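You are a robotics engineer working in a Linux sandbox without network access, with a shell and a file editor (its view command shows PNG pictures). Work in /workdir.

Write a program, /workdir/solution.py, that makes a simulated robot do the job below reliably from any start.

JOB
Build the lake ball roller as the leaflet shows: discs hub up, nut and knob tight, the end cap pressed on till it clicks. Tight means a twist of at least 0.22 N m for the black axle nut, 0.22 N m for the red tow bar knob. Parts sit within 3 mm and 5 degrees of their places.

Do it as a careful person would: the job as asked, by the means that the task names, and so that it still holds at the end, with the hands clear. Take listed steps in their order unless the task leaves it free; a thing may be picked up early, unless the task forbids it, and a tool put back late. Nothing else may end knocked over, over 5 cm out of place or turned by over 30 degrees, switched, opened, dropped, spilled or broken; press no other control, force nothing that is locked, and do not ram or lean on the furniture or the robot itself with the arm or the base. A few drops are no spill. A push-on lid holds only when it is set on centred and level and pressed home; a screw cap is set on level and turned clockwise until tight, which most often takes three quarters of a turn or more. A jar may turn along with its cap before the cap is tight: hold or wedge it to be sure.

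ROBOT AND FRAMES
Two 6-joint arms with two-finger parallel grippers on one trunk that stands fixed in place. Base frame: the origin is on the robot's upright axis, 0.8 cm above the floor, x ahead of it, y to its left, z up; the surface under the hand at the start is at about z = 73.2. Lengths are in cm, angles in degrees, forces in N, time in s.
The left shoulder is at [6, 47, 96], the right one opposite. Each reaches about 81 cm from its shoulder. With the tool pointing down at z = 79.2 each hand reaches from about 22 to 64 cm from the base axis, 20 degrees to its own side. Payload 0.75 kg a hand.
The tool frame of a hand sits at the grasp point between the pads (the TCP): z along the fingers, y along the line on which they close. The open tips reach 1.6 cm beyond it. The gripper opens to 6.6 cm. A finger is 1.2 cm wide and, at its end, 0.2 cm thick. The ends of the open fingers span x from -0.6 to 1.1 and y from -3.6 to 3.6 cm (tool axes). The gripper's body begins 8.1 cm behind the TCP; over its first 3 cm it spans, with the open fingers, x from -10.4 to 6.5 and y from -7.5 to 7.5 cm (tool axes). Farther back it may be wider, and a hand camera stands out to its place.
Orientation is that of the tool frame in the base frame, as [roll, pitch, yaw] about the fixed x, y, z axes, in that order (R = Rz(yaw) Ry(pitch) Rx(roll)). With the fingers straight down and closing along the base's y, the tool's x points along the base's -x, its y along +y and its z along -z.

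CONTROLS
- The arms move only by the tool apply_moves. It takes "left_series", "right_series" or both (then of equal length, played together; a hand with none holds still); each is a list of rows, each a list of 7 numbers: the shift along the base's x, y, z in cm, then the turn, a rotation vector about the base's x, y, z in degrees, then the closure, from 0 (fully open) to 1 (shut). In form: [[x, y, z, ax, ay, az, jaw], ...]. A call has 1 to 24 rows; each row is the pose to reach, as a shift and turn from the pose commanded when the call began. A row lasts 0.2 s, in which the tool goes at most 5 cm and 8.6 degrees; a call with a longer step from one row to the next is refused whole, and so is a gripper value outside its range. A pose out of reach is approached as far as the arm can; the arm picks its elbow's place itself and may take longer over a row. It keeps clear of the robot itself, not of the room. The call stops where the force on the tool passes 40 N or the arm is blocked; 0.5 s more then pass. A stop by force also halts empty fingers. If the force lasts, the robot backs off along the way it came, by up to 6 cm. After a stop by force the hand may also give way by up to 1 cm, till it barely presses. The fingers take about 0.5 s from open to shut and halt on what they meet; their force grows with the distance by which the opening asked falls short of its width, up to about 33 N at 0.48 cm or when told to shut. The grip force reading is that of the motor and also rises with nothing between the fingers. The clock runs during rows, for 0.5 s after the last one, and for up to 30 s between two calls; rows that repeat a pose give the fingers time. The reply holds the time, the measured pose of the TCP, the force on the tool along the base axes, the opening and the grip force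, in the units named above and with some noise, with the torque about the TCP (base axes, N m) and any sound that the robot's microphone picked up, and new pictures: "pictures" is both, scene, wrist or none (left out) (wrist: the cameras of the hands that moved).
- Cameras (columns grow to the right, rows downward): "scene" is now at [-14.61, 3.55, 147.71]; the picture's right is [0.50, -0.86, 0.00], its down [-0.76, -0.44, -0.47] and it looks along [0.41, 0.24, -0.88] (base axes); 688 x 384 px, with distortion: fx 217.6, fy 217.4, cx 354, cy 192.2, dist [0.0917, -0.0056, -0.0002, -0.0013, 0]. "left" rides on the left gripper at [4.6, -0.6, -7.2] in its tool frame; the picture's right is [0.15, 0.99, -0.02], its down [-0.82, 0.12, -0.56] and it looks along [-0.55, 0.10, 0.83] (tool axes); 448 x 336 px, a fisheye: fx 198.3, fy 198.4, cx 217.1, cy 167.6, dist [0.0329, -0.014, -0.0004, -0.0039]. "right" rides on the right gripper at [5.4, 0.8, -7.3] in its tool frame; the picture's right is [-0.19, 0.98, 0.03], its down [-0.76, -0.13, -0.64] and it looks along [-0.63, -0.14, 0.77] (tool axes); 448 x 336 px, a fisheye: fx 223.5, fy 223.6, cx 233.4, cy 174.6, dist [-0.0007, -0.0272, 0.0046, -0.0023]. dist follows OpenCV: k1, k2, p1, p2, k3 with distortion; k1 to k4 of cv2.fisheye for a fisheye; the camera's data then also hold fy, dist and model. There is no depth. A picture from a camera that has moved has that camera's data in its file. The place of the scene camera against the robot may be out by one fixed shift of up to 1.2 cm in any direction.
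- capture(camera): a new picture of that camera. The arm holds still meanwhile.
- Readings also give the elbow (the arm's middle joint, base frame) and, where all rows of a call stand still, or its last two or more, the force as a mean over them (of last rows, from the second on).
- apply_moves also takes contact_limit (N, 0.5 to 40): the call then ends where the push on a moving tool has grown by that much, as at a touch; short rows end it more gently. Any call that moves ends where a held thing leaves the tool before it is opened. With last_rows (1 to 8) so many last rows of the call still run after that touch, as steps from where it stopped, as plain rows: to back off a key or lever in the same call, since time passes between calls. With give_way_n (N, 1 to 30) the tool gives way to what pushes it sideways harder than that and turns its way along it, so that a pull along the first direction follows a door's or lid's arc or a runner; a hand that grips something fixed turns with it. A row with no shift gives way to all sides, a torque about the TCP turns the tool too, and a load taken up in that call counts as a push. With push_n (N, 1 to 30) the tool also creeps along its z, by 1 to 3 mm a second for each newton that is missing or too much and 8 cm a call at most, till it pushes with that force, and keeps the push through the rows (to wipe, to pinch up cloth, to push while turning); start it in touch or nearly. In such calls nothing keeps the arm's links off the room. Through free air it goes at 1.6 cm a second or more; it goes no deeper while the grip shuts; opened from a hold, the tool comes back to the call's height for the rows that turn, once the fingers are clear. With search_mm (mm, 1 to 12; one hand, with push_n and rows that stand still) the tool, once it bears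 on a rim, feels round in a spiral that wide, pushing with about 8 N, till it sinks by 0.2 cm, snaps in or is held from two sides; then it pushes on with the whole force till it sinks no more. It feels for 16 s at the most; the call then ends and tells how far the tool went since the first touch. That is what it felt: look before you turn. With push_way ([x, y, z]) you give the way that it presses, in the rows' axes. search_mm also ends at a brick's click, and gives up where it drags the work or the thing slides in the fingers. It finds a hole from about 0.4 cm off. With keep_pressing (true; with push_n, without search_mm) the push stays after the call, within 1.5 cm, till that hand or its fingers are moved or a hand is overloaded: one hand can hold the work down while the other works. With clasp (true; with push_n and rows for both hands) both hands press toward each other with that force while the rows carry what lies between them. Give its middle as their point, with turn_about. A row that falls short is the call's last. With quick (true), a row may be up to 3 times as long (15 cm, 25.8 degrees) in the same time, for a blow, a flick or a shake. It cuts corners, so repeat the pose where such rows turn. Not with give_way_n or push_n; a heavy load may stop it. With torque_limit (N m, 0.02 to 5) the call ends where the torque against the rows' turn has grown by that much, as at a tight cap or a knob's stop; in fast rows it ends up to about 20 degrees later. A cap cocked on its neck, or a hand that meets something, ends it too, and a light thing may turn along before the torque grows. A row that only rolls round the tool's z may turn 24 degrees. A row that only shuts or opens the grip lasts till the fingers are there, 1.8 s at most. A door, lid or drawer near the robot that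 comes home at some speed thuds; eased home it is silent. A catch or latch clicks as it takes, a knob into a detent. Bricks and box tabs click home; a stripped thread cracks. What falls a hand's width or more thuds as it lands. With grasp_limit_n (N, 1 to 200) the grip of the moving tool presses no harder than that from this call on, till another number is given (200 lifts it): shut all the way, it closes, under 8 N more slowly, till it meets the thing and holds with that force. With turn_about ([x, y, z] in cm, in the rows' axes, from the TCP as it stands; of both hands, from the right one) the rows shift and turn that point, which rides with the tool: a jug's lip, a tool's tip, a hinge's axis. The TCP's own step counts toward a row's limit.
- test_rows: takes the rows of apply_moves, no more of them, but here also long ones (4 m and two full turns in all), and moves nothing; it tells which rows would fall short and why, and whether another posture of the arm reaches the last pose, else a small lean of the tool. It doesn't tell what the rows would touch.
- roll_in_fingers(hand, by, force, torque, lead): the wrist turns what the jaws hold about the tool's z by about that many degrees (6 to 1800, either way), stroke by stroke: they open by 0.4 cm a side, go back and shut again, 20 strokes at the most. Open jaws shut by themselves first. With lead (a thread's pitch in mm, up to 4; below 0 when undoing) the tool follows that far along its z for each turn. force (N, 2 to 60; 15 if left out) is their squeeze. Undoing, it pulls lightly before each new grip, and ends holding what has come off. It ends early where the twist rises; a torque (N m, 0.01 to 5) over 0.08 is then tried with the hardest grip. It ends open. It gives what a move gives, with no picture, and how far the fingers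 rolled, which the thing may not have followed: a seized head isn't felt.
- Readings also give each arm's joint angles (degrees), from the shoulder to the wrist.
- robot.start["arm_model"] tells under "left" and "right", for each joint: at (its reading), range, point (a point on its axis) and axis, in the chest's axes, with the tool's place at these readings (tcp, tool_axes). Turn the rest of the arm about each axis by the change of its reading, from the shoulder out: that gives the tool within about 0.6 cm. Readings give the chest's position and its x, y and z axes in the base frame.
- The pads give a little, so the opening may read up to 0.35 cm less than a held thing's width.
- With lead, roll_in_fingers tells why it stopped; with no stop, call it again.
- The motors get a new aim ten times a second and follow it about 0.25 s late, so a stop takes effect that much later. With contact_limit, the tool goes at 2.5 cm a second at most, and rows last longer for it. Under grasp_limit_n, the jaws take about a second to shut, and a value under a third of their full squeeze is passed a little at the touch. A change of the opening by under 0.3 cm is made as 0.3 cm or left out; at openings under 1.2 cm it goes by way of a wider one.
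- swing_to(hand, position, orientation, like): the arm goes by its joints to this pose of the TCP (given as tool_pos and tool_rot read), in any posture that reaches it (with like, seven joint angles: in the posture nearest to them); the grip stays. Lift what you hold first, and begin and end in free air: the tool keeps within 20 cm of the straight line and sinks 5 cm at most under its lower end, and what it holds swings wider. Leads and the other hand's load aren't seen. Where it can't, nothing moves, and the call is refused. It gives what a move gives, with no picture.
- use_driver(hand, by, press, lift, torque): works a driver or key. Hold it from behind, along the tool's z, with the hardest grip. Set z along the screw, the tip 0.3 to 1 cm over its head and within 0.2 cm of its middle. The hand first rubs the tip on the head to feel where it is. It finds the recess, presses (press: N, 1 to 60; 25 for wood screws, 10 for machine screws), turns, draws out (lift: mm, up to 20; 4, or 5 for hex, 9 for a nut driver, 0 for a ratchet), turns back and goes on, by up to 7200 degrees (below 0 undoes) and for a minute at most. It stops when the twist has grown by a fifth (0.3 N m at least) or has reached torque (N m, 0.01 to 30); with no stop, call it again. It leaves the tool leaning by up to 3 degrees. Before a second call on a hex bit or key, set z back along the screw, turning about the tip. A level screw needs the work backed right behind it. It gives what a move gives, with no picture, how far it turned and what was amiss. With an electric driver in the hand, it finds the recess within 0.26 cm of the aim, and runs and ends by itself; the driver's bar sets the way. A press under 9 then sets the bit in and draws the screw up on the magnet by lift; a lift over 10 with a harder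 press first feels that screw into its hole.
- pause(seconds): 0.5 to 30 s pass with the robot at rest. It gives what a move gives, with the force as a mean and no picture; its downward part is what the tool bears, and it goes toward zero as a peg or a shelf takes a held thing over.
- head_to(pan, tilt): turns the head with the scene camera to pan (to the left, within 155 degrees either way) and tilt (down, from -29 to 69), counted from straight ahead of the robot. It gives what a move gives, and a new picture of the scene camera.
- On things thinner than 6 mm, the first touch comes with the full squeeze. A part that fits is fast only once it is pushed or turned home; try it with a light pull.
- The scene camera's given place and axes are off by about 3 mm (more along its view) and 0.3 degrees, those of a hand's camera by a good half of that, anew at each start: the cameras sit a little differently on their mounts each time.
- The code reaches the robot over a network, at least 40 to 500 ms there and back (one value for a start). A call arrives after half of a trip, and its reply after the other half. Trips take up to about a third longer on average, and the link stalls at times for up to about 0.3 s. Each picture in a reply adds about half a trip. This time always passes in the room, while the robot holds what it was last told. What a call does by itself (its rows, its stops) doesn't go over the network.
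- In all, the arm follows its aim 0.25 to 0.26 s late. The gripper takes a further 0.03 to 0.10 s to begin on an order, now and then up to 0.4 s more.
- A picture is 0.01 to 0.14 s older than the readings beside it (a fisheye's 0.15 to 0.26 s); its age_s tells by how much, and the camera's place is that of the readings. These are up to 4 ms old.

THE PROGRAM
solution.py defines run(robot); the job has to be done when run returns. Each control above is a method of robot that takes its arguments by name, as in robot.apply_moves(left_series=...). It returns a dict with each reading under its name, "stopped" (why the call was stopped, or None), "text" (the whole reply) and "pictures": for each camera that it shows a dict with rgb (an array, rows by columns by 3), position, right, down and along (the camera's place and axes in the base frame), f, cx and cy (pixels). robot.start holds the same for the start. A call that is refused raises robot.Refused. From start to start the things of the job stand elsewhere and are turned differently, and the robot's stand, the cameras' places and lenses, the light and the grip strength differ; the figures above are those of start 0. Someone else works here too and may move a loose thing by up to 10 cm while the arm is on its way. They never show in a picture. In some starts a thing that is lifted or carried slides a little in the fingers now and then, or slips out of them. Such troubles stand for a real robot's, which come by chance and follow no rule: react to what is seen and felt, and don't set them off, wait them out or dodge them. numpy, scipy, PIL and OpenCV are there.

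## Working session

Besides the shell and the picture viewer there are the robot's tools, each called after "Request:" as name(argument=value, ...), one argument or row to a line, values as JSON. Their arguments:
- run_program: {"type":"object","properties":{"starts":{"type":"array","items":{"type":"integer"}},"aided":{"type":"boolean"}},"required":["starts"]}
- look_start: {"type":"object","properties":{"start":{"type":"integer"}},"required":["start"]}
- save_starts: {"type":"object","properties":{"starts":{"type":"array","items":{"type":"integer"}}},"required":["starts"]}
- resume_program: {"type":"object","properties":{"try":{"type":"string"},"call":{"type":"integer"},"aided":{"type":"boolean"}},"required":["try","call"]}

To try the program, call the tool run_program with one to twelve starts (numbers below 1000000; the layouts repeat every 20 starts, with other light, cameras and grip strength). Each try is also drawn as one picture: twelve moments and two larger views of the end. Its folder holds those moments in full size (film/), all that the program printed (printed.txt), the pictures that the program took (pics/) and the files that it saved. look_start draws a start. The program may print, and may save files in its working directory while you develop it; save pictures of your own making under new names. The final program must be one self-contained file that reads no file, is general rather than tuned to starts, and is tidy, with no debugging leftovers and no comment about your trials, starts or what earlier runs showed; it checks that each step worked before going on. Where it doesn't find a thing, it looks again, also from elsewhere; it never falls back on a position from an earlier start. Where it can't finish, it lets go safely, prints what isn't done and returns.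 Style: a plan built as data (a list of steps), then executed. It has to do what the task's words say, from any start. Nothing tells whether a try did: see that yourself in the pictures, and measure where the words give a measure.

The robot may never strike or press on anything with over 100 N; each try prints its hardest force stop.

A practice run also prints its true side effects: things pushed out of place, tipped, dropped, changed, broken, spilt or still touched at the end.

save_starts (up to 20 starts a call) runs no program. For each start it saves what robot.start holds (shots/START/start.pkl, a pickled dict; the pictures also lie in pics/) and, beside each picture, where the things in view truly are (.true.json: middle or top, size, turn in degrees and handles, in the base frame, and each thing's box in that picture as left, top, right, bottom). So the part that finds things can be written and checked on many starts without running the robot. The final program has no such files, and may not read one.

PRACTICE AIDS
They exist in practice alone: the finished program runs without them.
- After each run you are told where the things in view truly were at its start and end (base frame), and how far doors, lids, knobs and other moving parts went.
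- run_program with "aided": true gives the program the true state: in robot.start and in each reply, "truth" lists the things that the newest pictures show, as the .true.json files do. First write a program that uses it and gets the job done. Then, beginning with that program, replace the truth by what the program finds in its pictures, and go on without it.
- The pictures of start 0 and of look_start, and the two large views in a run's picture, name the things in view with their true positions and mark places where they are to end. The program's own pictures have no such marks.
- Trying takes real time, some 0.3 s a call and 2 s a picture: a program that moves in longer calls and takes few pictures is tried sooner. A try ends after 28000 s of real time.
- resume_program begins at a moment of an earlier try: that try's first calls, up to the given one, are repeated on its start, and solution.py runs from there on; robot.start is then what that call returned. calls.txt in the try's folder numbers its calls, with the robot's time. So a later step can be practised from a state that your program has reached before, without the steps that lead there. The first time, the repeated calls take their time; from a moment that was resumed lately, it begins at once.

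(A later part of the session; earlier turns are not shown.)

```bash
cd /workdir && cat src/a_geometry.py src/b_vision.py
```

```text
from dataclasses import dataclass, field
from typing import Callable

import cv2
import numpy as np
from scipy.ndimage import map_coordinates
from scipy.sparse.csgraph import dijkstra
from scipy.spatial.transform import Rotation

# ---------------------------------------------------------------------------------------------
# Geometry (cm and degrees; a pose is a 4 x 4 matrix)
# ---------------------------------------------------------------------------------------------

UP = np.array([0.0, 0.0, 1.0])
DEG = np.pi / 180


def rot_y(angle):
    c, s = np.cos(angle * DEG), np.sin(angle * DEG)
    return np.array([[c, 0, s], [0, 1, 0], [-s, 0, c]])


def rot_z(angle):
    c, s = np.cos(angle * DEG), np.sin(angle * DEG)
    return np.array([[c, -s, 0], [s, c, 0], [0, 0, 1]])


def rot(vector):
    return cv2.Rodrigues(np.asarray(vector, float) * DEG)[0]


def rot_vector(matrix):
    return Rotation.from_matrix(matrix).as_rotvec(degrees=True)


def pose_of(position, axes=np.eye(3)):
    pose = np.eye(4)
    pose[:3, :3], pose[:3, 3] = axes, position
    return pose


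def shifted(pose, shift):
    return pose_of(pose[:3, 3] + shift, pose[:3, :3])


def turned(pose, vector, about):
    turn = rot(vector)
    return pose_of(about - turn @ about, turn) @ pose


def carry(pose, points):
    return np.asarray(points, float) @ pose[:3, :3].T + pose[:3, 3]


def unit(vectors):
    return vectors / (np.linalg.norm(vectors, axis=-1, keepdims=True) + 1e-12)


def wrap(angle, period=360):
    return (angle + period / 2) % period - period / 2


def heading(vector):
    return np.arctan2(vector[1], vector[0]) / DEG


def gap(a, b):
    """Distance in plan view."""
    return float(np.hypot(a[0] - b[0], a[1] - b[1]))


def leaning(azimuth, lean):
    """Tool axes with the fingers leaning from straight down toward an azimuth, camera on top."""
    return rot_z(azimuth) @ rot_y(180 - lean) @ rot_z(180)


def ring(radius, z, count=36):
    angles = np.arange(count) * 2 * np.pi / count
    return np.c_[radius * np.cos(angles), radius * np.sin(angles), np.full(count, float(z))]


def block(length, width, *heights):
    return np.array([[x * length / 2, y * width / 2, z] for z in heights for x in (-1, 1) for y in (-1, 1)])


class Arm:
    """Kinematics of one arm, as its motors read it and as the cameras show it to be."""

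    UPPER, FORE, TOOL, KINK = 30.594, 30.0, 20.0, 11.2
    LOW = np.array([-170, -95, 26, -168, 14, -170])
    HIGH = np.array([170, 69, 165, 168, 122, 170])
    # Spread of the unknown errors: joint offsets, sag per N m, tool shift and turn, base shift and turn.
    SPREAD = np.r_[[1.2] * 6, 0.4, 0.5, 1.0, 1.0, [0.35] * 3, 1.5, 1.5, 3.0, [0.5] * 3, [0.3] * 3]

    def __init__(self, name, shoulder):
        self.name, self.shoulder = name, np.asarray(shoulder, float)
        self.sense = -np.sign(self.shoulder[1])
        self.error = np.zeros(len(self.SPREAD))

    def chain(self, q):
        """Elbow, wrist, tool pose and joint axes at the joint angles q."""
        base = rot_z(self.sense * q[0])
        fore = base @ rot_y(q[1] + q[2])
        roll = fore @ rot_z(self.sense * q[3])
        tool = roll @ rot_y(q[4]) @ rot_z(self.sense * q[5])
        elbow = self.shoulder + base @ rot_y(q[1] + self.KINK)[:, 2] * self.UPPER
        wrist = elbow + fore[:, 2] * self.FORE
        axes = np.array([self.sense * UP, base[:, 1], base[:, 1], self.sense * fore[:, 2], roll[:, 1],
                         self.sense * tool[:, 2]])
        return elbow, wrist, pose_of(wrist + tool[:, 2] * self.TOOL, tool), axes

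    def read_pose(self, q):
        return self.chain(q)[2]

    def read_joints(self, pose):
        """Joint angles that read as this pose; the arm is stretched where it is out of reach."""
        way = pose[:3, 3] - pose[:3, 2] * self.TOOL - self.shoulder
        bend = np.arccos(np.clip((way @ way - self.UPPER ** 2 - self.FORE ** 2) / (2 * self.UPPER * self.FORE), -1, 1))
        upper = np.arctan2(np.hypot(*way[:2]), way[2]) \
            - np.arctan2(self.FORE * np.sin(bend), self.UPPER + self.FORE * np.cos(bend))
        m = (rot_z(heading(way)) @ rot_y((upper + bend) / DEG)).T @ pose[:3, :3]
        return np.array([self.sense * heading(way), upper / DEG - self.KINK, bend / DEG + self.KINK,
                         self.sense * heading(m[:, 2]), np.arccos(np.clip(m[2, 2], -1, 1)) / DEG,
                         self.sense * heading([-m[2, 0], m[2, 1]])])

    def levers(self, q):
        """Jacobian of the tool (cm and degrees a degree) and the weight's torque on each joint (N m)."""
        elbow, wrist, tool, axes = self.chain(q)
        joints = np.array([self.shoulder, self.shoulder, elbow, wrist, wrist, wrist])
        masses = np.array([(self.shoulder + elbow) / 2, (elbow + wrist) / 2, wrist + tool[:3, :3] @ [-0.8, 0, 7]])
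        borne = np.array([[.8, .8, .9], [.8, .8, .9], [0, .8, .9], [0, 0, .9], [0, 0, .9], [0, 0, .9]])
        arms = borne @ masses - borne.sum(1)[:, None] * joints
        torque = 0.0981 * (arms[:, 0] * axes[:, 1] - arms[:, 1] * axes[:, 0])
        return np.vstack([np.cross(axes, tool[:3, 3] - joints).T * DEG, axes.T]), torque

    def true_pose(self, q, torque=None):
        e = self.error
        torque = self.levers(q)[1] if torque is None else torque
        tool = self.read_pose(q + e[:6] + np.r_[0, e[6:10], 0] * torque) @ pose_of(e[10:13], rot(e[13:16]))
        turn = rot(e[19:])
        return pose_of(self.shoulder + e[16:19] - turn @ self.shoulder, turn) @ tool

    def sensitivity(self, q):
        """How the true pose shifts and turns with each of the errors."""
        jacobian, torque = self.levers(q)
        tool, none, eye = self.read_pose(q), np.zeros((3, 3)), np.eye(3)
        swing = np.cross(eye, tool[:3, 3] - self.shoulder).T * DEG
        return np.hstack([jacobian, (jacobian * torque)[:, 1:5],
                          np.block([[tool[:3, :3], none, eye, swing], [none, tool[:3, :3], none, eye]])])

    def joints(self, pose, spare=0.0):
        """Joint readings at which the tool truly has this pose, or None where it cannot."""
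        aim = pose
        for _ in range(3):
            q = self.read_joints(aim)
            if q[2] < self.KINK + 1:
                return None
            aim = aim @ np.linalg.inv(self.true_pose(q)) @ pose
        q = self.read_joints(aim)
        return q if np.all((q > self.LOW + spare) & (q < self.HIGH - spare)) else None


# ---------------------------------------------------------------------------------------------
# Vision: outlines of known shapes are fitted to the pictures
# ---------------------------------------------------------------------------------------------

@dataclass(frozen=True, eq=False)
class Kind:
    """A kind of thing, standing upright with the middle of its foot at the origin."""
    name: str
    colour: str
    count: int
    radius: float
    height: float
    body: np.ndarray            # corners of the convex piece that shows in its colour
    face: tuple = ()            # contours that show from close above
    span: float = 0.0           # width at which the fingers take it
    grip: float = 0.0           # height of the fingertips on it
    period: float = 0.0         # turn that brings it onto itself, where it is not round
    rest: float = 0.0           # height of the stand that it starts on

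    @property
    def middle(self):
        return np.array([0, 0, self.body[:, 2].mean()])


def drum(radius, *heights):
    return np.vstack([ring(radius, z) for z in heights])


def washer(outer, inner, z):
    return ring(outer, z, 48), ring(inner, z, 32)


def star(z):
    """Six rounded lobes, one of them along y."""
    lobes = 1.42 + 0.33 * np.sin(np.arange(72) * np.pi / 12) ** 2
    return ring(1, z, 72) * np.c_[lobes, lobes, np.ones(72)]


ROD_SPAN = 9.3
DISC = dict(radius=5.5, height=1.7, body=drum(5.5, 0.05, 0.4), face=washer(1.6, 0.65, 1.7), span=3.2, grip=0.6)
STAR = dict(radius=1.75, height=2.1, body=np.vstack([star(0.9), star(1.9)]), span=3.25, grip=0.7, period=60)
BAR_FACE = (*(ring(0.45, 0.8, 24) + [x, 0, 0] for x in (-ROD_SPAN / 2, ROD_SPAN / 2)),
            np.vstack([np.linspace(a, b, 12)[1:-1] for a, b in block(15.2, 4, 0.8)[[[0, 1], [1, 3], [3, 2], [2, 0]]]]))

ORANGE = Kind('orange disc', 'warm', 2, **DISC)
GREEN = Kind('green disc', 'green', 3, **DISC)
BUSH = Kind('white bush', 'white', 2, 1.4, 1.2, drum(1.4, 1.2), washer(1.4, 0.63, 1.2), 2.8, 0.2)
SPACER = Kind('black spacer', 'black', 4, 1.2, 2.6, drum(1.17, 0, 2.6), washer(1.2, 0.68, 2.6), 2.4, 0.7)
BOBBIN = Kind('yellow bobbin', 'yellow', 1, 1.7, 2.4, drum(1.7, 0, 2.4), washer(1.7, 0.65, 2.4), 3.4, 0.2)
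SLEEVE = Kind('grey sleeve', 'grey', 2, 1.0, 9.55, drum(0.97, 0.1, 9.45), washer(1.0, 0.68, 9.55), 2.0, 6.0, rest=1.0)
BAR = Kind('side bar', 'white', 1, 7.9, 0.8, block(15.2, 4, 0.8), BAR_FACE, 4.0, 0.05, period=180, rest=1.5)
NUT = Kind('black axle nut', 'black', 1, face=(star(2.0), ring(0.35, 2.1, 20)), **STAR)
KNOB = Kind('red tow bar knob', 'warm', 1, face=(star(2.0),), **STAR)
CAP = Kind('blue end cap', 'blue', 1, 0.8, 1.5, drum(0.8, 0, 1.3), (ring(0.8, 1.2), ring(0.5, 1.5, 24)), 1.6, 0.3)
CLAMP = Kind('clamp', 'blue', 2, 2.2, 1.6, block(3.7, 2.7, 0, 1.43), period=180)
PARTS = (ORANGE, GREEN, BUSH, SPACER, BOBBIN, SLEEVE, BAR, NUT, KNOB, CAP)
KINDS = (*PARTS, CLAMP)


@dataclass
class Sighting:
    kind: Kind
    pose: np.ndarray
    scale: float                # apparent size over the known one
    support: float              # share of the outline that lies on an edge
    pixel: np.ndarray
    rim: np.ndarray = None      # its outline in the picture
    quality: float = 0.0


class View:
    """One picture: its lens, its place and its colours."""

    def __init__(self, picture, arm=None, q=None):
        self.rgb = np.asarray(picture['rgb'])
        self.size = np.array(self.rgb.shape[1::-1])
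        self.focal = np.array([picture['f'], picture['fy']])
        self.centre = np.array([picture['cx'], picture['cy']])
        self.dist, self.fisheye = np.array(picture['dist'], float), picture['model'] == 'fisheye'
        axes = np.array([picture['right'], picture['down'], picture['along']], float).T
        self.given = self.pose = pose_of(picture['position'], Rotation.from_matrix(axes).as_matrix())
        self.arm, self.q = arm, q
        self.sightings, self.colours = [], {}
        self.image = self.wood = self.wood_rgb = None
        if arm:
            self.mount = np.linalg.inv(arm.read_pose(q)) @ self.given
            self.torque, self.sensitivity = arm.levers(q)[1], arm.sensitivity(q)
            self.pose = arm.true_pose(q) @ self.mount

    @property
    def eye(self):
        return self.pose[:3, 3]

    @property
    def tool(self):
        return self.pose @ np.linalg.inv(self.mount)

    def project(self, points):
        c, k = (np.asarray(points, float) - self.eye) @ self.pose[:3, :3], self.dist
        if self.fisheye:
            r = np.hypot(c[..., :1], c[..., 1:2]) + 1e-12
            t = np.minimum(np.arctan2(r, c[..., 2:]), 1.5)
            flat = c[..., :2] / r * t * np.polyval([*k[3::-1], 1], t * t)
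        else:
            n = c[..., :2] / np.maximum(c[..., 2:], 1e-3)
            r2 = np.minimum((n * n).sum(-1, keepdims=True), 5)
            flat = n * (1 + r2 * (k[0] + r2 * (k[1] + r2 * k[4])) + 2 * n @ k[3:1:-1, None]) + r2 * k[3:1:-1]
        return flat * self.focal + self.centre

    def rays(self, pixels):
        pixels = np.asarray(pixels, float)
        flat = (pixels.reshape(-1, 2) - self.centre) / self.focal
        if self.fisheye:
            r = np.linalg.norm(flat, axis=1, keepdims=True)
            t = np.minimum(r, 1.5)
            for _ in range(8):
                t = np.minimum(r / np.polyval([*self.dist[3::-1], 1], t * t), 1.5)
            ways = np.c_[unit(flat) * np.sin(t), np.cos(t)]
        else:
            flat = cv2.undistortPointsIter(flat[:, None], np.eye(3), self.dist, None, None, (3, 40, 1e-8))
            ways = unit(np.c_[flat[:, 0], np.ones(len(flat))])
        return (ways @ self.pose[:3, :3].T).reshape(*pixels.shape[:-1], 3)

    def on_level(self, pixels, z):
        ways = self.rays(pixels)
        return self.eye + ways * ((z - self.eye[2]) / np.minimum(ways[..., 2:], -1e-3))

    def inside(self, pixels, border=2):
        return np.all((pixels >= border) & (pixels <= self.size - 1 - border), axis=-1)

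    def sample(self, image, pixels):
        at = [pixels[..., 1], pixels[..., 0]]
        if image.ndim == 2:
            return map_coordinates(image.astype('f4'), at, order=1, mode='nearest')
        return np.stack([map_coordinates(image[..., i], at, order=1, mode='nearest') for i in range(3)], -1)

    def sort_colours(self, table):
        """Sorts the pixels by colour, measured against that of the table's wood."""
        self.image = cv2.GaussianBlur(self.rgb.astype('f4'), (0, 0), 0.6)
        logs = np.log(cv2.GaussianBlur(self.rgb.astype('f4'), (0, 0), 0.8) + 12)
        tone = np.dstack([logs[..., 0] - logs[..., 1], logs[..., 2] - logs[..., 1], logs @ np.float32([.3, .6, .1])])
        spots = self.project(np.stack(np.meshgrid(np.arange(24, 70.), np.arange(-35, 70.), [table]), -1).reshape(-1, 3))
        tones = self.sample(tone, spots[self.inside(spots)])
        tones = tones[(tones[:, 0] - tones[:, 1] > 0.15) & (abs(tones[:, 0] - 0.2) < 0.3) & (tones[:, 2] > 4.2)]
        wood = np.median(tones, 0) if len(tones) > 20 else np.array([0.2, -0.3, 5.0])
        red, blue, light = np.moveaxis(tone, 2, 0)
        redder, bluer, lighter = np.moveaxis(tone - wood, 2, 0)
        paler = (bluer - redder) / (wood[0] - wood[1])
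        self.wood = (abs(redder) < 0.14) & (abs(bluer) < 0.25) & (lighter > -0.9) & (paler < 0.45)
        share = self.wood.astype('f4')
        lighter = lighter - cv2.blur(share * lighter.astype('f4'), (61, 61)) / (cv2.blur(share, (61, 61)) + 0.05)
        self.wood &= lighter > -0.5
        self.wood_rgb = np.median(self.image[self.wood], 0) if self.wood.any() else np.full(3, 128.0)
        neutral = (blue - red < 0.3) & (red > -0.28)
        self.colours = {
            'green': [(red < -0.3) & (blue < 0.0) & (lighter > -1.2)],
            'blue': [(blue - red > level) & (blue > -0.15) & (lighter > -1.1) & (lighter < 0) for level in (0.15, 0.35)],
            'warm': [(redder > level) & (lighter > -1.1) for level in (0.14, 0.3)],
            'yellow': [(bluer < level) & (redder < 0.12) & (red > -0.2) & (lighter > -0.6) for level in (-0.12, -0.3, -0.6)],
            'black': [(lighter < level) & (red > -0.3) & (redder < 0.25) for level in (-0.35, -0.55, -0.85)],
            'white': [(paler > 0.5) & neutral & (lighter > level) for level in (-0.15, 0.12)],
            'grey': [(paler > level) & neutral & (lighter < 0.2) & (lighter > -1.0) for level in (0.35, 0.6)],
        }

    def outline(self, corners, step=2.5):
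        """Points around the silhouette of a convex body, with their outward normals in the picture."""
        ways = corners - self.eye
        along = unit(ways.mean(0))
        across = unit(np.cross(along, self.pose[:3, 1]))
        flat = ways @ np.c_[across, np.cross(along, across)] / np.maximum(ways @ along, 0.1)[:, None]
        hull = corners[cv2.convexHull(flat.astype('f4') * 1000, returnPoints=False)[:, 0]]
        hull = np.vstack([hull, hull[:1]])
        run = np.r_[0, np.cumsum(np.linalg.norm(np.diff(self.project(hull), axis=0), axis=1))]
        count = int(np.clip(run[-1] / step, 20, 90))
        marks = (np.arange(count) + 0.5) * run[-1] / count
        points, before, after = (np.stack([np.interp((marks + d) % run[-1], run, hull[:, i]) for i in range(3)], 1)
                                 for d in (0, -0.7, 0.7))
        normals = unit(self.project(after) - self.project(before))[:, ::-1] * [1, -1]
        outward = ((self.project(points) - self.project(corners.mean(0))) * normals).sum()
        return points, normals * np.sign(outward)

    def edges(self, pixels, normals, reach, colour=None):
        """Nearest strong edge along each normal: its offset and strength. Given a colour, only steps out of it."""
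        steps = np.arange(-reach - 1, reach + 1.01, 0.25)
        lines = pixels[:, None] + steps[:, None] * normals[:, None]
        values = self.sample(self.image, lines)
        jumps = np.linalg.norm(values[:, 6:] - values[:, :-6], axis=2)
        if colour is not None:
            unlike = np.linalg.norm(values - colour, axis=2)
            jumps = np.where(unlike[:, 6:] > unlike[:, :-6], jumps, 0)
        steps, rows = steps[3:-3], np.arange(len(pixels))
        peaks = np.pad((jumps[:, 1:-1] >= jumps[:, 2:]) & (jumps[:, 1:-1] > jumps[:, :-2]), ((0, 0), (1, 1)))
        best = np.clip((jumps * peaks * np.exp(-0.5 * (steps / reach) ** 2)).argmax(1), 1, len(steps) - 2)
        low, top, high = (jumps[rows, best + i] for i in (-1, 0, 1))
        offsets = steps[best] + 0.25 * np.clip((low - high) / (2 * (low - 2 * top + high) - 1e-9), -1, 1)
        return offsets, top * peaks[rows, best] * self.inside(pixels)

    def fit(self, kind, pose, colour, reaches=(3, 2, 1.5)):
        """Shifts, turns and scales a thing until its outline lies on the picture's edges."""
        pose, scale = pose.copy(), 1.0
        for reach in reaches:
            middle = carry(pose, kind.middle)
            points, normals = self.outline(middle + scale * (carry(pose, kind.body) - middle))
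            pixels = self.project(points)
            offsets, strength = self.edges(pixels, normals, reach, colour)
            arms = points - middle
            moves = [np.eye(3)[0], np.eye(3)[1], arms, np.cross(UP, arms) * bool(kind.period)]
            slopes = np.stack([((self.project(points + 1e-3 * m) - pixels) * normals).sum(1) * 1e3 for m in moves], 1)
            change = robust_fit(slopes, offsets, strength > 7, np.array([0.1, 0.1, 5, 3]))
            pose = pose_of(pose[:3, 3] + [*change[:2], 0], rot_z(change[3] / DEG) @ pose[:3, :3])
            scale *= 1 + change[2]
        tolerance = 0.6 + 0.02 * np.ptp(pixels, axis=0).min()
        sharp = strength > max(7, 0.12 * np.linalg.norm(self.wood_rgb - colour))
        support = np.mean(sharp & (abs(slopes @ change - offsets) < tolerance))
        return Sighting(kind, pose, scale, support, self.project(carry(pose, kind.middle)))

    def seek_face(self, face, pose, reach, rises=(0.0,), turns=(0.0,)):
        """Of the poses within reach of this one, that at which a face's contours lie best on edges."""
        slopes = [cv2.Sobel(np.sqrt(self.image), cv2.CV_32F, *order) for order in ((1, 0), (0, 1))]
        tensor = np.dstack([(slopes[i] * slopes[j]).sum(2) for i, j in ((0, 0), (0, 1), (1, 1))])
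        best = -1, pose
        for start in (shifted(pose @ pose_of(0, rot_z(turn)), rise * pose[:3, 2]) for rise in rises for turn in turns):
            points, pixels, normals = self.trace(face, start)
            middle = points.mean(0)
            per_cm = np.stack([self.project(middle + 0.5 * way) - self.project(middle - 0.5 * way) for way in start[:3, :2].T])
            count = int(reach * np.linalg.norm(per_cm, axis=1).max() / 1.3)
            shifts = np.mgrid[-count:count + 1, -count:count + 1].reshape(2, -1).T * reach / max(count, 1)
            shifts = shifts[np.hypot(*shifts.T) <= reach]
            at = np.clip(np.rint(pixels + (shifts @ per_cm)[:, None]).astype(int), 0, self.size - 1)
            local = tensor[at[..., 1], at[..., 0]]
            across = np.einsum('spk,pk->sp', local, np.c_[normals[:, 0] ** 2, 2 * normals.prod(1), normals[:, 1] ** 2])
            score = (np.tanh(np.sqrt(abs(across)) / 5) * (2 * across / (local[..., 0] + local[..., 2] + 0.3) - 1)).mean(1)
            if score.max() > best[0]:
                best = score.max(), shifted(start, start[:3, :2] @ shifts[score.argmax()])
        return best[1]

    def trace(self, face, pose):
        """Points of closed contours, their pixels and their normals in the picture."""
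        points = carry(pose, np.vstack(face))
        along = np.vstack([np.roll(contour, -1, 0) - np.roll(contour, 1, 0) for contour in face]) @ pose[:3, :3].T
        pixels = self.project(points)
        return points, pixels, unit(self.project(points + 0.01 * along) - pixels)[:, ::-1] * [1, -1]

    def fit_face(self, face, pose, rise=0.0, turn=0.0):
        """Fits contours to the edges; they may rise and turn by about so much. Gives the pose and its support."""
        moved = np.zeros(4)
        stiffness = np.array([0.1, 0.1, 2 / (rise ** 2 + 1e-6), 2 / ((turn * DEG) ** 2 + 1e-6)])
        for reach in (3, 2, 1.5, 1.5):
            points, pixels, normals = self.trace(face, pose)
            offsets, strength = self.edges(pixels, normals, reach)
            moves = [*pose[:3, :3].T, np.cross(pose[:3, 2], points - pose[:3, 3])]
            slopes = np.stack([((self.project(points + 1e-3 * m) - pixels) * normals).sum(1) * 1e3 for m in moves], 1)
            change = robust_fit(slopes, offsets + slopes @ moved, strength > 4, stiffness) - moved
            moved += change
            pose = pose @ pose_of(change[:3], rot_z(change[3] / DEG))
        return pose, np.mean((strength > 4) & (abs(slopes @ change - offsets) < 0.9))

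    def seek_tip(self, guess, reach):
        """Middle of a rod's end near this point: an even disc that stands out from what is round it. None if there is none."""
        shifts = np.mgrid[-reach:reach:0.02, -reach:reach:0.02, :1].reshape(3, -1).T
        middles = guess + shifts[np.linalg.norm(shifts, axis=1) <= reach]
        disc, around = (np.sqrt(self.sample(self.image, self.project(middles[:, None] + points)))
                        for points in (np.vstack([ring(0.1, 0, 8), ring(0.23, 0, 24)]), ring(0.37, 0)))
        shade = disc.mean(1, keepdims=True)
        uneven, contrast = (np.linalg.norm(values - shade, axis=2) for values in (disc, around))
        score = np.tanh(contrast / (0.6 + 4 * uneven.mean(1, keepdims=True))).mean(1)
        note('tip', middles[score.argmax()] - guess, score.max())
        return middles[score.argmax()] if score.max() > 0.5 else None

    def inspect(self, kind, pose, reach):
        """Exact pose of a part that stands near this one, from its top face; None if it is not there."""
        turns = {60: range(-20, 31, 10), 180: range(-24, 25, 3)}.get(kind.period, (0,))
        pose, support = self.fit_face(kind.face, self.seek_face(kind.face, pose, reach, turns=turns), 0.1, 10 * bool(kind.period))
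        note('inspect', kind.name, pose[:3, 3], support)
        return pose if support > 0.58 else None

    def shows(self, kind, pose):
        """Whether a part's upper rim shows near this pose, with the part's colour inside it."""
        rim = kind.body[kind.body[:, 2] == kind.body[:, 2].max()]
        pose, support = self.fit_face([rim], self.seek_face([rim], pose, 0.5), 0.05)
        within, around = (carry(pose, rim * [size, size, 1]) for size in (0.8, 2.2))
        near = self.project(within[(within - pose[:3, 3]) @ ((self.eye - pose[:3, 3]) * (1 - UP)) > 0])
        bright = self.image.max(2)
        dark = bright < 0.72 * np.median(self.sample(bright, self.project(around)))
        share = max(self.sample(mask, near).mean() for mask in ([dark] if kind.colour == 'black' else self.colours[kind.colour]))
        note('shows', kind.name, support, float(share))
        return share > 0.5 and support > (0.65 if kind.radius > 5 else 0.35)

    def confirm(self, kind, pose, reach=3.0):
        """Fits a thing from a first guess; None unless shape, size and colour agree and it stands on wood."""
        rim = self.project(self.outline(carry(pose, kind.body))[0])
        if self.inside(rim).mean() < 0.6:
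            return None
        within = inward(rim)
        owned = self.sample(self.colours[kind.colour][0], within) > 0.5
        if owned.mean() < 0.3:
            return None
        colour = np.median(self.sample(self.image, within[owned]), 0)
        starts = [pose @ pose_of(0, rot_z(turn)) for turn in ((0, 20, 40) if kind.period == 60 else (0,))]
        sighting = max((self.fit(kind, start, colour, (reach, reach, 2, 1.5)) for start in starts), key=lambda s: s.support)
        points, normals = self.outline(carry(sighting.pose, kind.body))
        rim = self.project(points)
        span = np.sqrt(cv2.contourArea(rim.astype('f4')))
        if sighting.support < 0.6 or abs(np.log(sighting.scale)) > 0.07 + 1.2 / span:
            return None
        around = rim + normals * (2.5 + 0.04 * span)
        shares = np.array([[self.sample(mask, at).mean() for at in (inward(rim), around)] for mask in self.colours[kind.colour]])
        wood = self.sample(self.wood, around).mean()
        sighting.rim = rim.astype('f4')
        sighting.quality = sighting.support + np.mean(shares @ [0.5, -1]) + 0.5 * wood - 2 * abs(np.log(sighting.scale)) - 1
        stands_out = np.any((shares[:, 0] > 0.6) & (shares[:, 1] < 0.3))
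        return sighting if stands_out and wood > 0.4 and sighting.quality > 0 else None

    def blobs(self, colour, least=6):
        for mask in self.colours[colour]:
            count, labels, stats, _ = cv2.connectedComponentsWithStats(mask.astype('u1'), connectivity=4)
            for label, (left, top, width, height, area) in enumerate(stats):
                if label and area >= least:
                    yield np.argwhere(labels[top:top + height, left:left + width] == label)[:, ::-1] + [left, top]

    def guess(self, blob, body, level):
        """Pose of an upright body whose foot is at this level and which fills the blob, and its size in pixels."""
        middle = body.mean(0)
        foot = self.on_level(blob.mean(0), level + middle[2]) - middle
        if not (15 < foot[0] < 85 and -55 < foot[1] < 95) or gap(foot, self.eye) > 1.7 * (self.eye[2] - level):
            return None
        yaw = 90
        if np.ptp(body[:, 0]) > 2 * np.ptp(body[:, 1]):
            spots = self.on_level(blob[::1 + len(blob) // 300], level + middle[2])
            yaw = heading(np.linalg.eigh(np.cov(spots[:, :2].T))[1][:, 1])
        pose = pose_of(foot, rot_z(yaw))
        shape = cv2.moments(self.project(self.outline(carry(pose, body))[0]).astype('f4'))
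        if not 0.3 * shape['m00'] < len(blob) < 2 * shape['m00']:
            return None
        centre = np.array([shape['m10'], shape['m01']]) / shape['m00']
        return shifted(pose, foot + middle - self.on_level(centre, level + middle[2])), np.sqrt(shape['m00'])

    def find(self, kinds, table, expected=()):
        """Things of these kinds that stand upright on the table; expected ones are (kind, pose)."""
        found = list(filter(None, (self.confirm(kind, pose, 2.5) for kind, pose in expected)))
        clues = [(kind, kind.colour, kind.body) for kind in kinds]
        clues += [(SLEEVE, 'black', SLEEVE.face[1])] * (SLEEVE in kinds)
        blobs = {colour: list(self.blobs(colour)) for colour in {clue[1] for clue in clues}}
        for kind, colour, body in clues:
            for pose, span in filter(None, (self.guess(blob, body, table + kind.rest) for blob in blobs[colour])):
                if not any(s.kind is kind and gap(s.pose[:, 3], pose[:, 3]) < 0.5 * kind.radius and s.quality > 0.5 for s in found):
                    found += filter(None, [self.confirm(kind, pose, max(2.0, 0.12 * span))])
        kept = []
        for sighting in sorted(found, key=lambda s: -s.quality - 0.1 * np.log(cv2.contourArea(s.rim))):
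            if not any(overlap(sighting, other) for other in kept):
                kept.append(sighting)
        return kept


def overlap(a, b):
    shared = cv2.intersectConvexConvex(cv2.convexHull(a.rim), cv2.convexHull(b.rim))[0]
    return shared > 0.45 * min(cv2.contourArea(a.rim), cv2.contourArea(b.rim))


def inward(rim):
    return np.vstack([rim + (rim.mean(0) - rim) * share for share in (0.2, 0.35)])


def robust_fit(slopes, values, usable, stiffness, spread=0.5):
    """Least squares that gives little weight to outliers."""
    weights = usable * 1.0
    for share in (3, 2, 1, 1):
        weighted = slopes.T * weights
        result = np.linalg.solve(weighted @ slopes + np.diag(stiffness), weighted @ values)
        weights = usable / (1 + ((slopes @ result - values) / (spread * share)) ** 2)
    return result
```

```bash
cd /workdir && cat src/c_map.py src/d_plan.py
```

```text
# ---------------------------------------------------------------------------------------------
# The map: where things stand, adjusted together with the errors of the arms and cameras
# ---------------------------------------------------------------------------------------------

@dataclass(eq=False)
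class Thing:
    kind: Kind
    place: np.ndarray           # x and y of its foot
    yaw: float
    rest: float                 # height of its foot over the table
    there: bool = True
    credit: float = 0.0         # summed quality of its sightings
    misses: int = 0
    nearest: float = 1e3        # distance of the closest sighting
    missed: list = field(default_factory=list)      # azimuths from which it was not got hold of


CLAMP_SPAN = 23.3


class Map:
    SCENE_SPREAD = np.array([0.7, 0.7, 0.7, 0.3, 0.3, 0.3])
    VIEW_SPREAD = np.array([0.07, 0.07, 0.07, 0.15, 0.15, 0.15])
    TABLE = 74.0

    def __init__(self, arms):
        self.arms, self.views, self.things = arms, [], []
        self.table, self.scene_error = self.TABLE, np.zeros(6)

    def pose(self, thing):
        return pose_of([*thing.place, self.table + thing.rest], rot_z(thing.yaw))

    def middle(self, thing):
        return np.array([*thing.place, self.table + thing.rest + thing.kind.middle[2]])

    def place_view(self, view):
        if view.arm:
            view.pose = view.arm.true_pose(view.q, view.torque) @ view.mount
        else:
            view.pose = pose_of(view.given[:3, 3] + self.scene_error[:3], rot(self.scene_error[3:]) @ view.given[:3, :3])

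    def present(self, kind):
        """The things of a kind that are believed to be on the table, the surest first."""
        things = [t for t in self.things if t.there and t.kind is kind]
        return sorted(things, key=lambda t: t.misses - t.credit)

    def move(self, thing, pose):
        """Notes that a thing is known to stand elsewhere now."""
        thing.there = False
        self.things.append(Thing(thing.kind, pose[:2, 3], heading(pose[:, 0]), thing.rest, credit=3, nearest=10))

    def add(self, view, work=()):
        """Takes a picture into the map, but for what is seen within the blocks of the work."""
        self.place_view(view)
        view.sort_colours(self.table)
        settled = sum(v.arm is view.arm and len(v.sightings) > 3 for v in self.views) >= 3
        self.views.append(view)
        if view.arm and not settled:
            self.anchor(view)
        expected = [(t.kind, self.pose(t)) for t in self.things if t.there and self.faces(view, t)]
        sightings = [s for s in view.find(KINDS, self.table, expected) if not self.on_frame(s.kind, s.pose[:2, 3])]
        if work:
            sightings = [s for s in sightings if distances(np.linspace(carry(s.pose, s.kind.middle), view.eye, 60), work).min() > 0]
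        shown = self.match(view, sightings, 1.2 if settled else 2.0, True)
        self.adjust()
        for thing, sighting in shown.items():
            thing.credit, thing.misses = thing.credit + sighting.quality, 0
            distance = np.linalg.norm(self.middle(thing) - view.eye)
            if distance < 1.2 * thing.nearest:
                thing.yaw, thing.nearest = heading(sighting.pose[:, 0]), distance
        for thing in self.things:
            if thing.there and thing not in shown and self.faces(view, thing) and self.shows_bare(view, thing):
                thing.misses += 1
                thing.there = thing.misses < min(2, thing.credit)
            thing.there = thing.there and not self.on_frame(thing.kind, thing.place) and not self.doubles(thing)
        return shown

    def doubles(self, thing):
        """Whether a surer thing stands in the same place."""
        return any(t.there and t.credit > thing.credit and gap(t.place, thing.place) < 1.3 for t in self.things)

    def anchor(self, view):
        """Ties a picture from a barely known arm to the things that cannot be mistaken."""
        for kinds, gate in (((ORANGE, GREEN, KNOB, BOBBIN, BAR), 6.0), (KINDS, 2.5)):
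            self.match(view, view.find(kinds, self.table), gate, False)
            self.adjust()

    def match(self, view, sightings, gate, extend):
        shown = {}
        for sighting in sorted(sightings, key=lambda s: -s.quality):
            known = [t for t in self.present(sighting.kind) if t not in shown]
            thing = min(known, key=lambda t: gap(t.place, sighting.pose[:, 3]), default=None)
            if thing is None or gap(thing.place, sighting.pose[:, 3]) > gate:
                if not extend:
                    continue
                thing = Thing(sighting.kind, sighting.pose[:2, 3].copy(), heading(sighting.pose[:, 0]), sighting.kind.rest)
                self.things.append(thing)
            shown[thing] = sighting
        view.sightings = [[thing, sighting.pixel, 1.0] for thing, sighting in shown.items()]
        return shown

    def shows_bare(self, view, thing):
        """Whether the picture shows plain wood where the thing should be."""
        middle = self.middle(thing)
        pixels = view.project(middle + 0.6 * (carry(self.pose(thing), thing.kind.body) - middle))
        return view.inside(pixels).all() and view.sample(view.wood, pixels).mean() > 0.85

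    def faces(self, view, thing):
        middle = self.middle(thing)
        return gap(middle, view.eye) < 1.5 * (view.eye[2] - self.table) and view.inside(view.project(middle))

    def frame(self):
        """Pose of the clamped frame, x pointing from the tow bar to the axle; None until it is found."""
        clamps = self.present(CLAMP)
        pairs = [(a, b) for a in clamps for b in clamps if a.place[1] > b.place[1] and abs(gap(a.place, b.place) - CLAMP_SPAN) < 1.2]
        if not pairs:
            return None
        a, b = max(pairs, key=lambda pair: min(t.credit for t in pair))
        return pose_of([*(a.place + b.place) / 2, self.table], rot_z(heading(a.place - b.place)))

    def on_frame(self, kind, place):
        frame = self.frame()
        if frame is None or kind is CLAMP:
            return False
        along, across = (place - frame[:2, 3]) @ frame[:2, :2]
        return abs(along) < CLAMP_SPAN / 2 + 2 and abs(across) < 1.8

    def adjust(self, rounds=3):
        """Bundle adjustment of the arms' errors, the scene camera, the table's height and the things' places."""
        size = len(Arm.SPREAD)
        first = {arm: i * size for i, arm in enumerate(self.arms)}
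        scene = len(self.arms) * size
        table = scene + 6
        column = {thing: table + 1 + 2 * i for i, thing in enumerate(self.things)}
        stiffness = np.r_[np.tile(Arm.SPREAD, len(self.arms)), self.SCENE_SPREAD, 1.0, [50.0] * (2 * len(column))] ** -2.0
        for _ in range(rounds):
            state = np.r_[(*(arm.error for arm in self.arms), self.scene_error, self.table - self.TABLE, [0] * (2 * len(column)))]
            normal, pull = np.diag(stiffness), -stiffness * state
            for view in self.views:
                if not view.sightings:
                    continue
                points = np.array([self.middle(thing) for thing, _, _ in view.sightings])
                pixels = view.project(points)
                miss = (np.array([pixel for _, pixel, _ in view.sightings]) - pixels).ravel()
                slopes = np.stack([view.project(points + 1e-3 * way) - pixels for way in np.eye(3)], 2) * 1e3
                arms = points - (view.tool[:3, 3] if view.arm else view.eye)
                by_pose = np.concatenate([-slopes, np.cross(slopes, arms[:, None]) * DEG], 2).reshape(-1, 6)
                rows = np.zeros((len(miss), len(state)))
                if view.arm:
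                    rows[:, first[view.arm]:first[view.arm] + size] = by_pose @ view.sensitivity
                else:
                    rows[:, scene:table] = by_pose
                rows[:, table] = slopes[:, :, 2].ravel()
                for i, (thing, _, _) in enumerate(view.sightings):
                    rows[2 * i:2 * i + 2, column[thing]:column[thing] + 2] = slopes[i, :, :2]
                blur = 0.3 ** 2 + (0.04 * np.linalg.norm(slopes, axis=(1, 2))) ** 2
                noise = np.repeat(blur / [weight for _, _, weight in view.sightings], 2)
                trust = np.linalg.inv(np.diag(noise) + by_pose * self.VIEW_SPREAD ** 2 @ by_pose.T)
                normal += rows.T @ trust @ rows
                pull += rows.T @ trust @ miss
                view.last = rows, trust, miss, noise, blur
            change = np.linalg.solve(normal, pull)
            for arm in self.arms:
                arm.error += change[first[arm]:first[arm] + size]
            self.scene_error += change[scene:table]
            self.table += change[table]
            for thing, at in column.items():
                thing.place = thing.place + change[at:at + 2]
            for view in self.views:
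                self.place_view(view)
                if view.sightings:
                    rows, trust, miss, noise, blur = view.last
                    left = (noise * (trust @ (miss - rows @ change))).reshape(-1, 2)
                    for entry, error in zip(view.sightings, (left ** 2).sum(1) / blur):
                        entry[2] = 1 / (1 + error / 5)


# ---------------------------------------------------------------------------------------------
# Keeping clear: the hand and arm as points, the room as upright blocks
# ---------------------------------------------------------------------------------------------

def lattice(xs, ys, zs, step=1.6):
    axes = [np.linspace(a, b, 1 + int(np.ceil((b - a) / step))) for a, b in (xs, ys, zs)]
    points = np.stack(np.meshgrid(*axes), -1).reshape(-1, 3)
    return points[np.any((points == points.min(0)) | (points == points.max(0)), axis=1)]


EFFORT = np.array([0.9, 0.9, 0.65, 0.35, 0.4, 0.25])     # cm that a degree of each joint moves the hand
FINGER_TIP = np.array([-0.1, 0, 1.6])
HAND_BODY = np.vstack([lattice((-3.3, 3.6), (-7.7, 7.7), (-10.2, -7.7)),       # rail
                       lattice((-11.5, -3.3), (-2.6, 2.6), (-14, -9.6)),       # bracket
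                       lattice((3.6, 7.2), (-2.8, 2.8), (-10.5, -7.2))])       # camera


def hand_points(width):
    """The hand's surface in its tool frame, fingers first."""
    sections = [(z, *(np.interp(-z, [-1.6, 4.8, 7.7], v) for v in ([-0.1, -2.7, -3.3], [1, 3.2, 3.6], [0.2, 2.8, 3.2])))
                for z in (1.6, 0.6, -0.5, -1.8, -3.2, -4.8, -6.3)]
    fingers = [(x, side * (width / 2 + y), z) for z, back, front, thick in sections for side in (-1, 1)
               for x in (back, (back + front) / 2, front) for y in (0, thick)]
    return np.vstack([fingers, HAND_BODY])


def post(place, radius, top, yaw=0.0, length=0.0, width=0.0):
    """An upright block with rounded corners."""
    return [place[0], place[1], np.cos(yaw * DEG), np.sin(yaw * DEG), length / 2, width / 2, radius, top]


def distances(points, posts):
    """Distance of each point from each block."""
    x, y, cos, sin, length, width, radius, top = np.asarray(posts).T
    dx, dy = points[:, :1] - x, points[:, 1:2] - y
    along, across = abs(dx * cos + dy * sin) - length, abs(dy * cos - dx * sin) - width
    flat = np.where((along > 0) & (across > 0), np.hypot(along, across), np.maximum(along, across)) - radius
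    above = points[:, 2:] - top
    return np.where((flat > 0) & (above > 0), np.hypot(flat, above), np.maximum(flat, above))


class Space:
    """The room as one arm finds it, with its fingers at some width and perhaps a load in them."""

    LINKS = np.r_[[4.5] * 8, 3.8, [2.6] * 4, 3.5, 4.3, 4.3, [3.7] * 6]      # radii from the upper arm to the hand

    def __init__(self, arm, posts, table, width, load=()):
        self.arm, self.posts, self.table = arm, np.array(posts), table
        self.points = np.vstack([hand_points(width), np.reshape(load, (-1, 3))])
        self.may_touch = np.r_[:24, len(self.points) - len(load):len(self.points)]

    def rooms(self, q, reaching=False):
        """Room left to the table and to each block. When reaching, the fingertips may be at the table and the hand near it."""
        tool = self.arm.true_pose(q)
        elbow, wrist = self.arm.chain(q + self.arm.error[:6])[:2]
        links = np.vstack([np.linspace((self.arm.shoulder + elbow) / 2, elbow, 6), np.linspace(elbow, wrist, 12),
                           carry(tool, np.outer([-19, -17, -15, -13], UP))])
        points = carry(tool, self.points)
        heights = points[:, 2] - self.table
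        if reaching:
            heights = np.delete(heights, self.may_touch) * 3
        return np.r_[heights.min(), np.minimum(distances(points, self.posts).min(0), (distances(links, self.posts).T - self.LINKS).min(1))]

    def clearance(self, q, reaching=False):
        return self.rooms(q, reaching).min()

    def passable(self, a, b, least):
        share, length = 0.0, effort(a, b) + 1e-6
        while share < 1:
            q = a + (b - a) * share
            rooms = self.rooms(q)
            if np.any(rooms < least(q)):
                return False
            share += max(0.7 * rooms.min(), 0.6) / length
        return True

    def escape(self, q):
        """Postures that lead from that of q toward more room."""
        def tightness(posture):
            return np.exp(-self.rooms(posture)).sum()

        steps = np.vstack([np.eye(6), -np.eye(6)]) / EFFORT
        for _ in range(16):
            better = min((p for p in q + steps if np.all((p > Arm.LOW - 3) & (p < Arm.HIGH + 1))), key=tightness, default=q)
            if not 0.04 < tightness(better) < tightness(q):
                return
            yield (q := better)

    def detours(self, q):
        """Postures with the wrist drawn up and in from that of q."""
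        wrist, tool = self.arm.chain(q)[1:3]
        out = wrist - self.arm.shoulder
        reach = np.hypot(*out[:2])
        for height in {max(wrist[2], z) for z in (wrist[2] + 6, wrist[2] + 14, 122, 130, 138)}:
            for radius in {reach, max(reach - 7, 22), max(reach - 15, 22), 26}:
                yield self.arm.read_joints(shifted(tool, [*out[:2] * (radius / reach - 1), height - wrist[2]]))

    def route(self, start, goal):
        """Corners of a short way between two postures that keeps clear; None if there is none."""
        ends = [(q, self.rooms(q) - 0.2) for q in (start, goal)]
        nodes, chance = [start, goal, *self.detours(start), *self.detours(goal)], np.random.default_rng(0)
        for freer in filter(None, (list(self.escape(q)) for q, rooms in ends if rooms.min() < 1)):
            nodes += [*freer, *self.detours(freer[-1])]
        for margin, growth, extra in ((2.5, 0.08, 0), (2.0, 0.05, 80), (1.2, 0.02, 160)):
            def least(q):
                return np.minimum(*(rooms + growth * effort(q, end) for end, rooms in ends)).clip(max=margin)

            spread = chance.uniform(2, 22, (extra, 1)) / EFFORT
            nodes += list(np.resize([start, goal], (extra, 6)) + spread * chance.normal(0, 0.5, (extra, 6)))
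            usable = nodes[:2] + [q for q in nodes[2:] if np.all((q > Arm.LOW) & (q < Arm.HIGH)) and np.all(self.rooms(q) >= least(q))]
            way = self.shortest(np.array(usable), least)
            if way:
                return way
        return None

    def shortest(self, nodes, least):
        """The cheapest chain of clear, straight moves from the first posture to the second."""
        cost, clear = np.linalg.norm((nodes[:, None] - nodes) * EFFORT, axis=2) + 4, set()
        while True:
            length, before = dijkstra(cost, indices=0, return_predecessors=True)
            if np.isinf(length[1]):
                return None
            way = [1]
            while way[0]:
                way.insert(0, before[way[0]])
            moves = list(zip(way, way[1:]))
            for a, b in moves[-1:] + moves[:-1]:
                if (a, b) not in clear and not self.passable(nodes[a], nodes[b], least):
                    cost[a, b] = cost[b, a] = np.inf
                    break
                clear.add((a, b))
            else:
                return list(nodes[way])


def effort(a, b):
    """About how far the hand's points go from one posture to another."""
    return float(np.linalg.norm((a - b) * EFFORT))
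```

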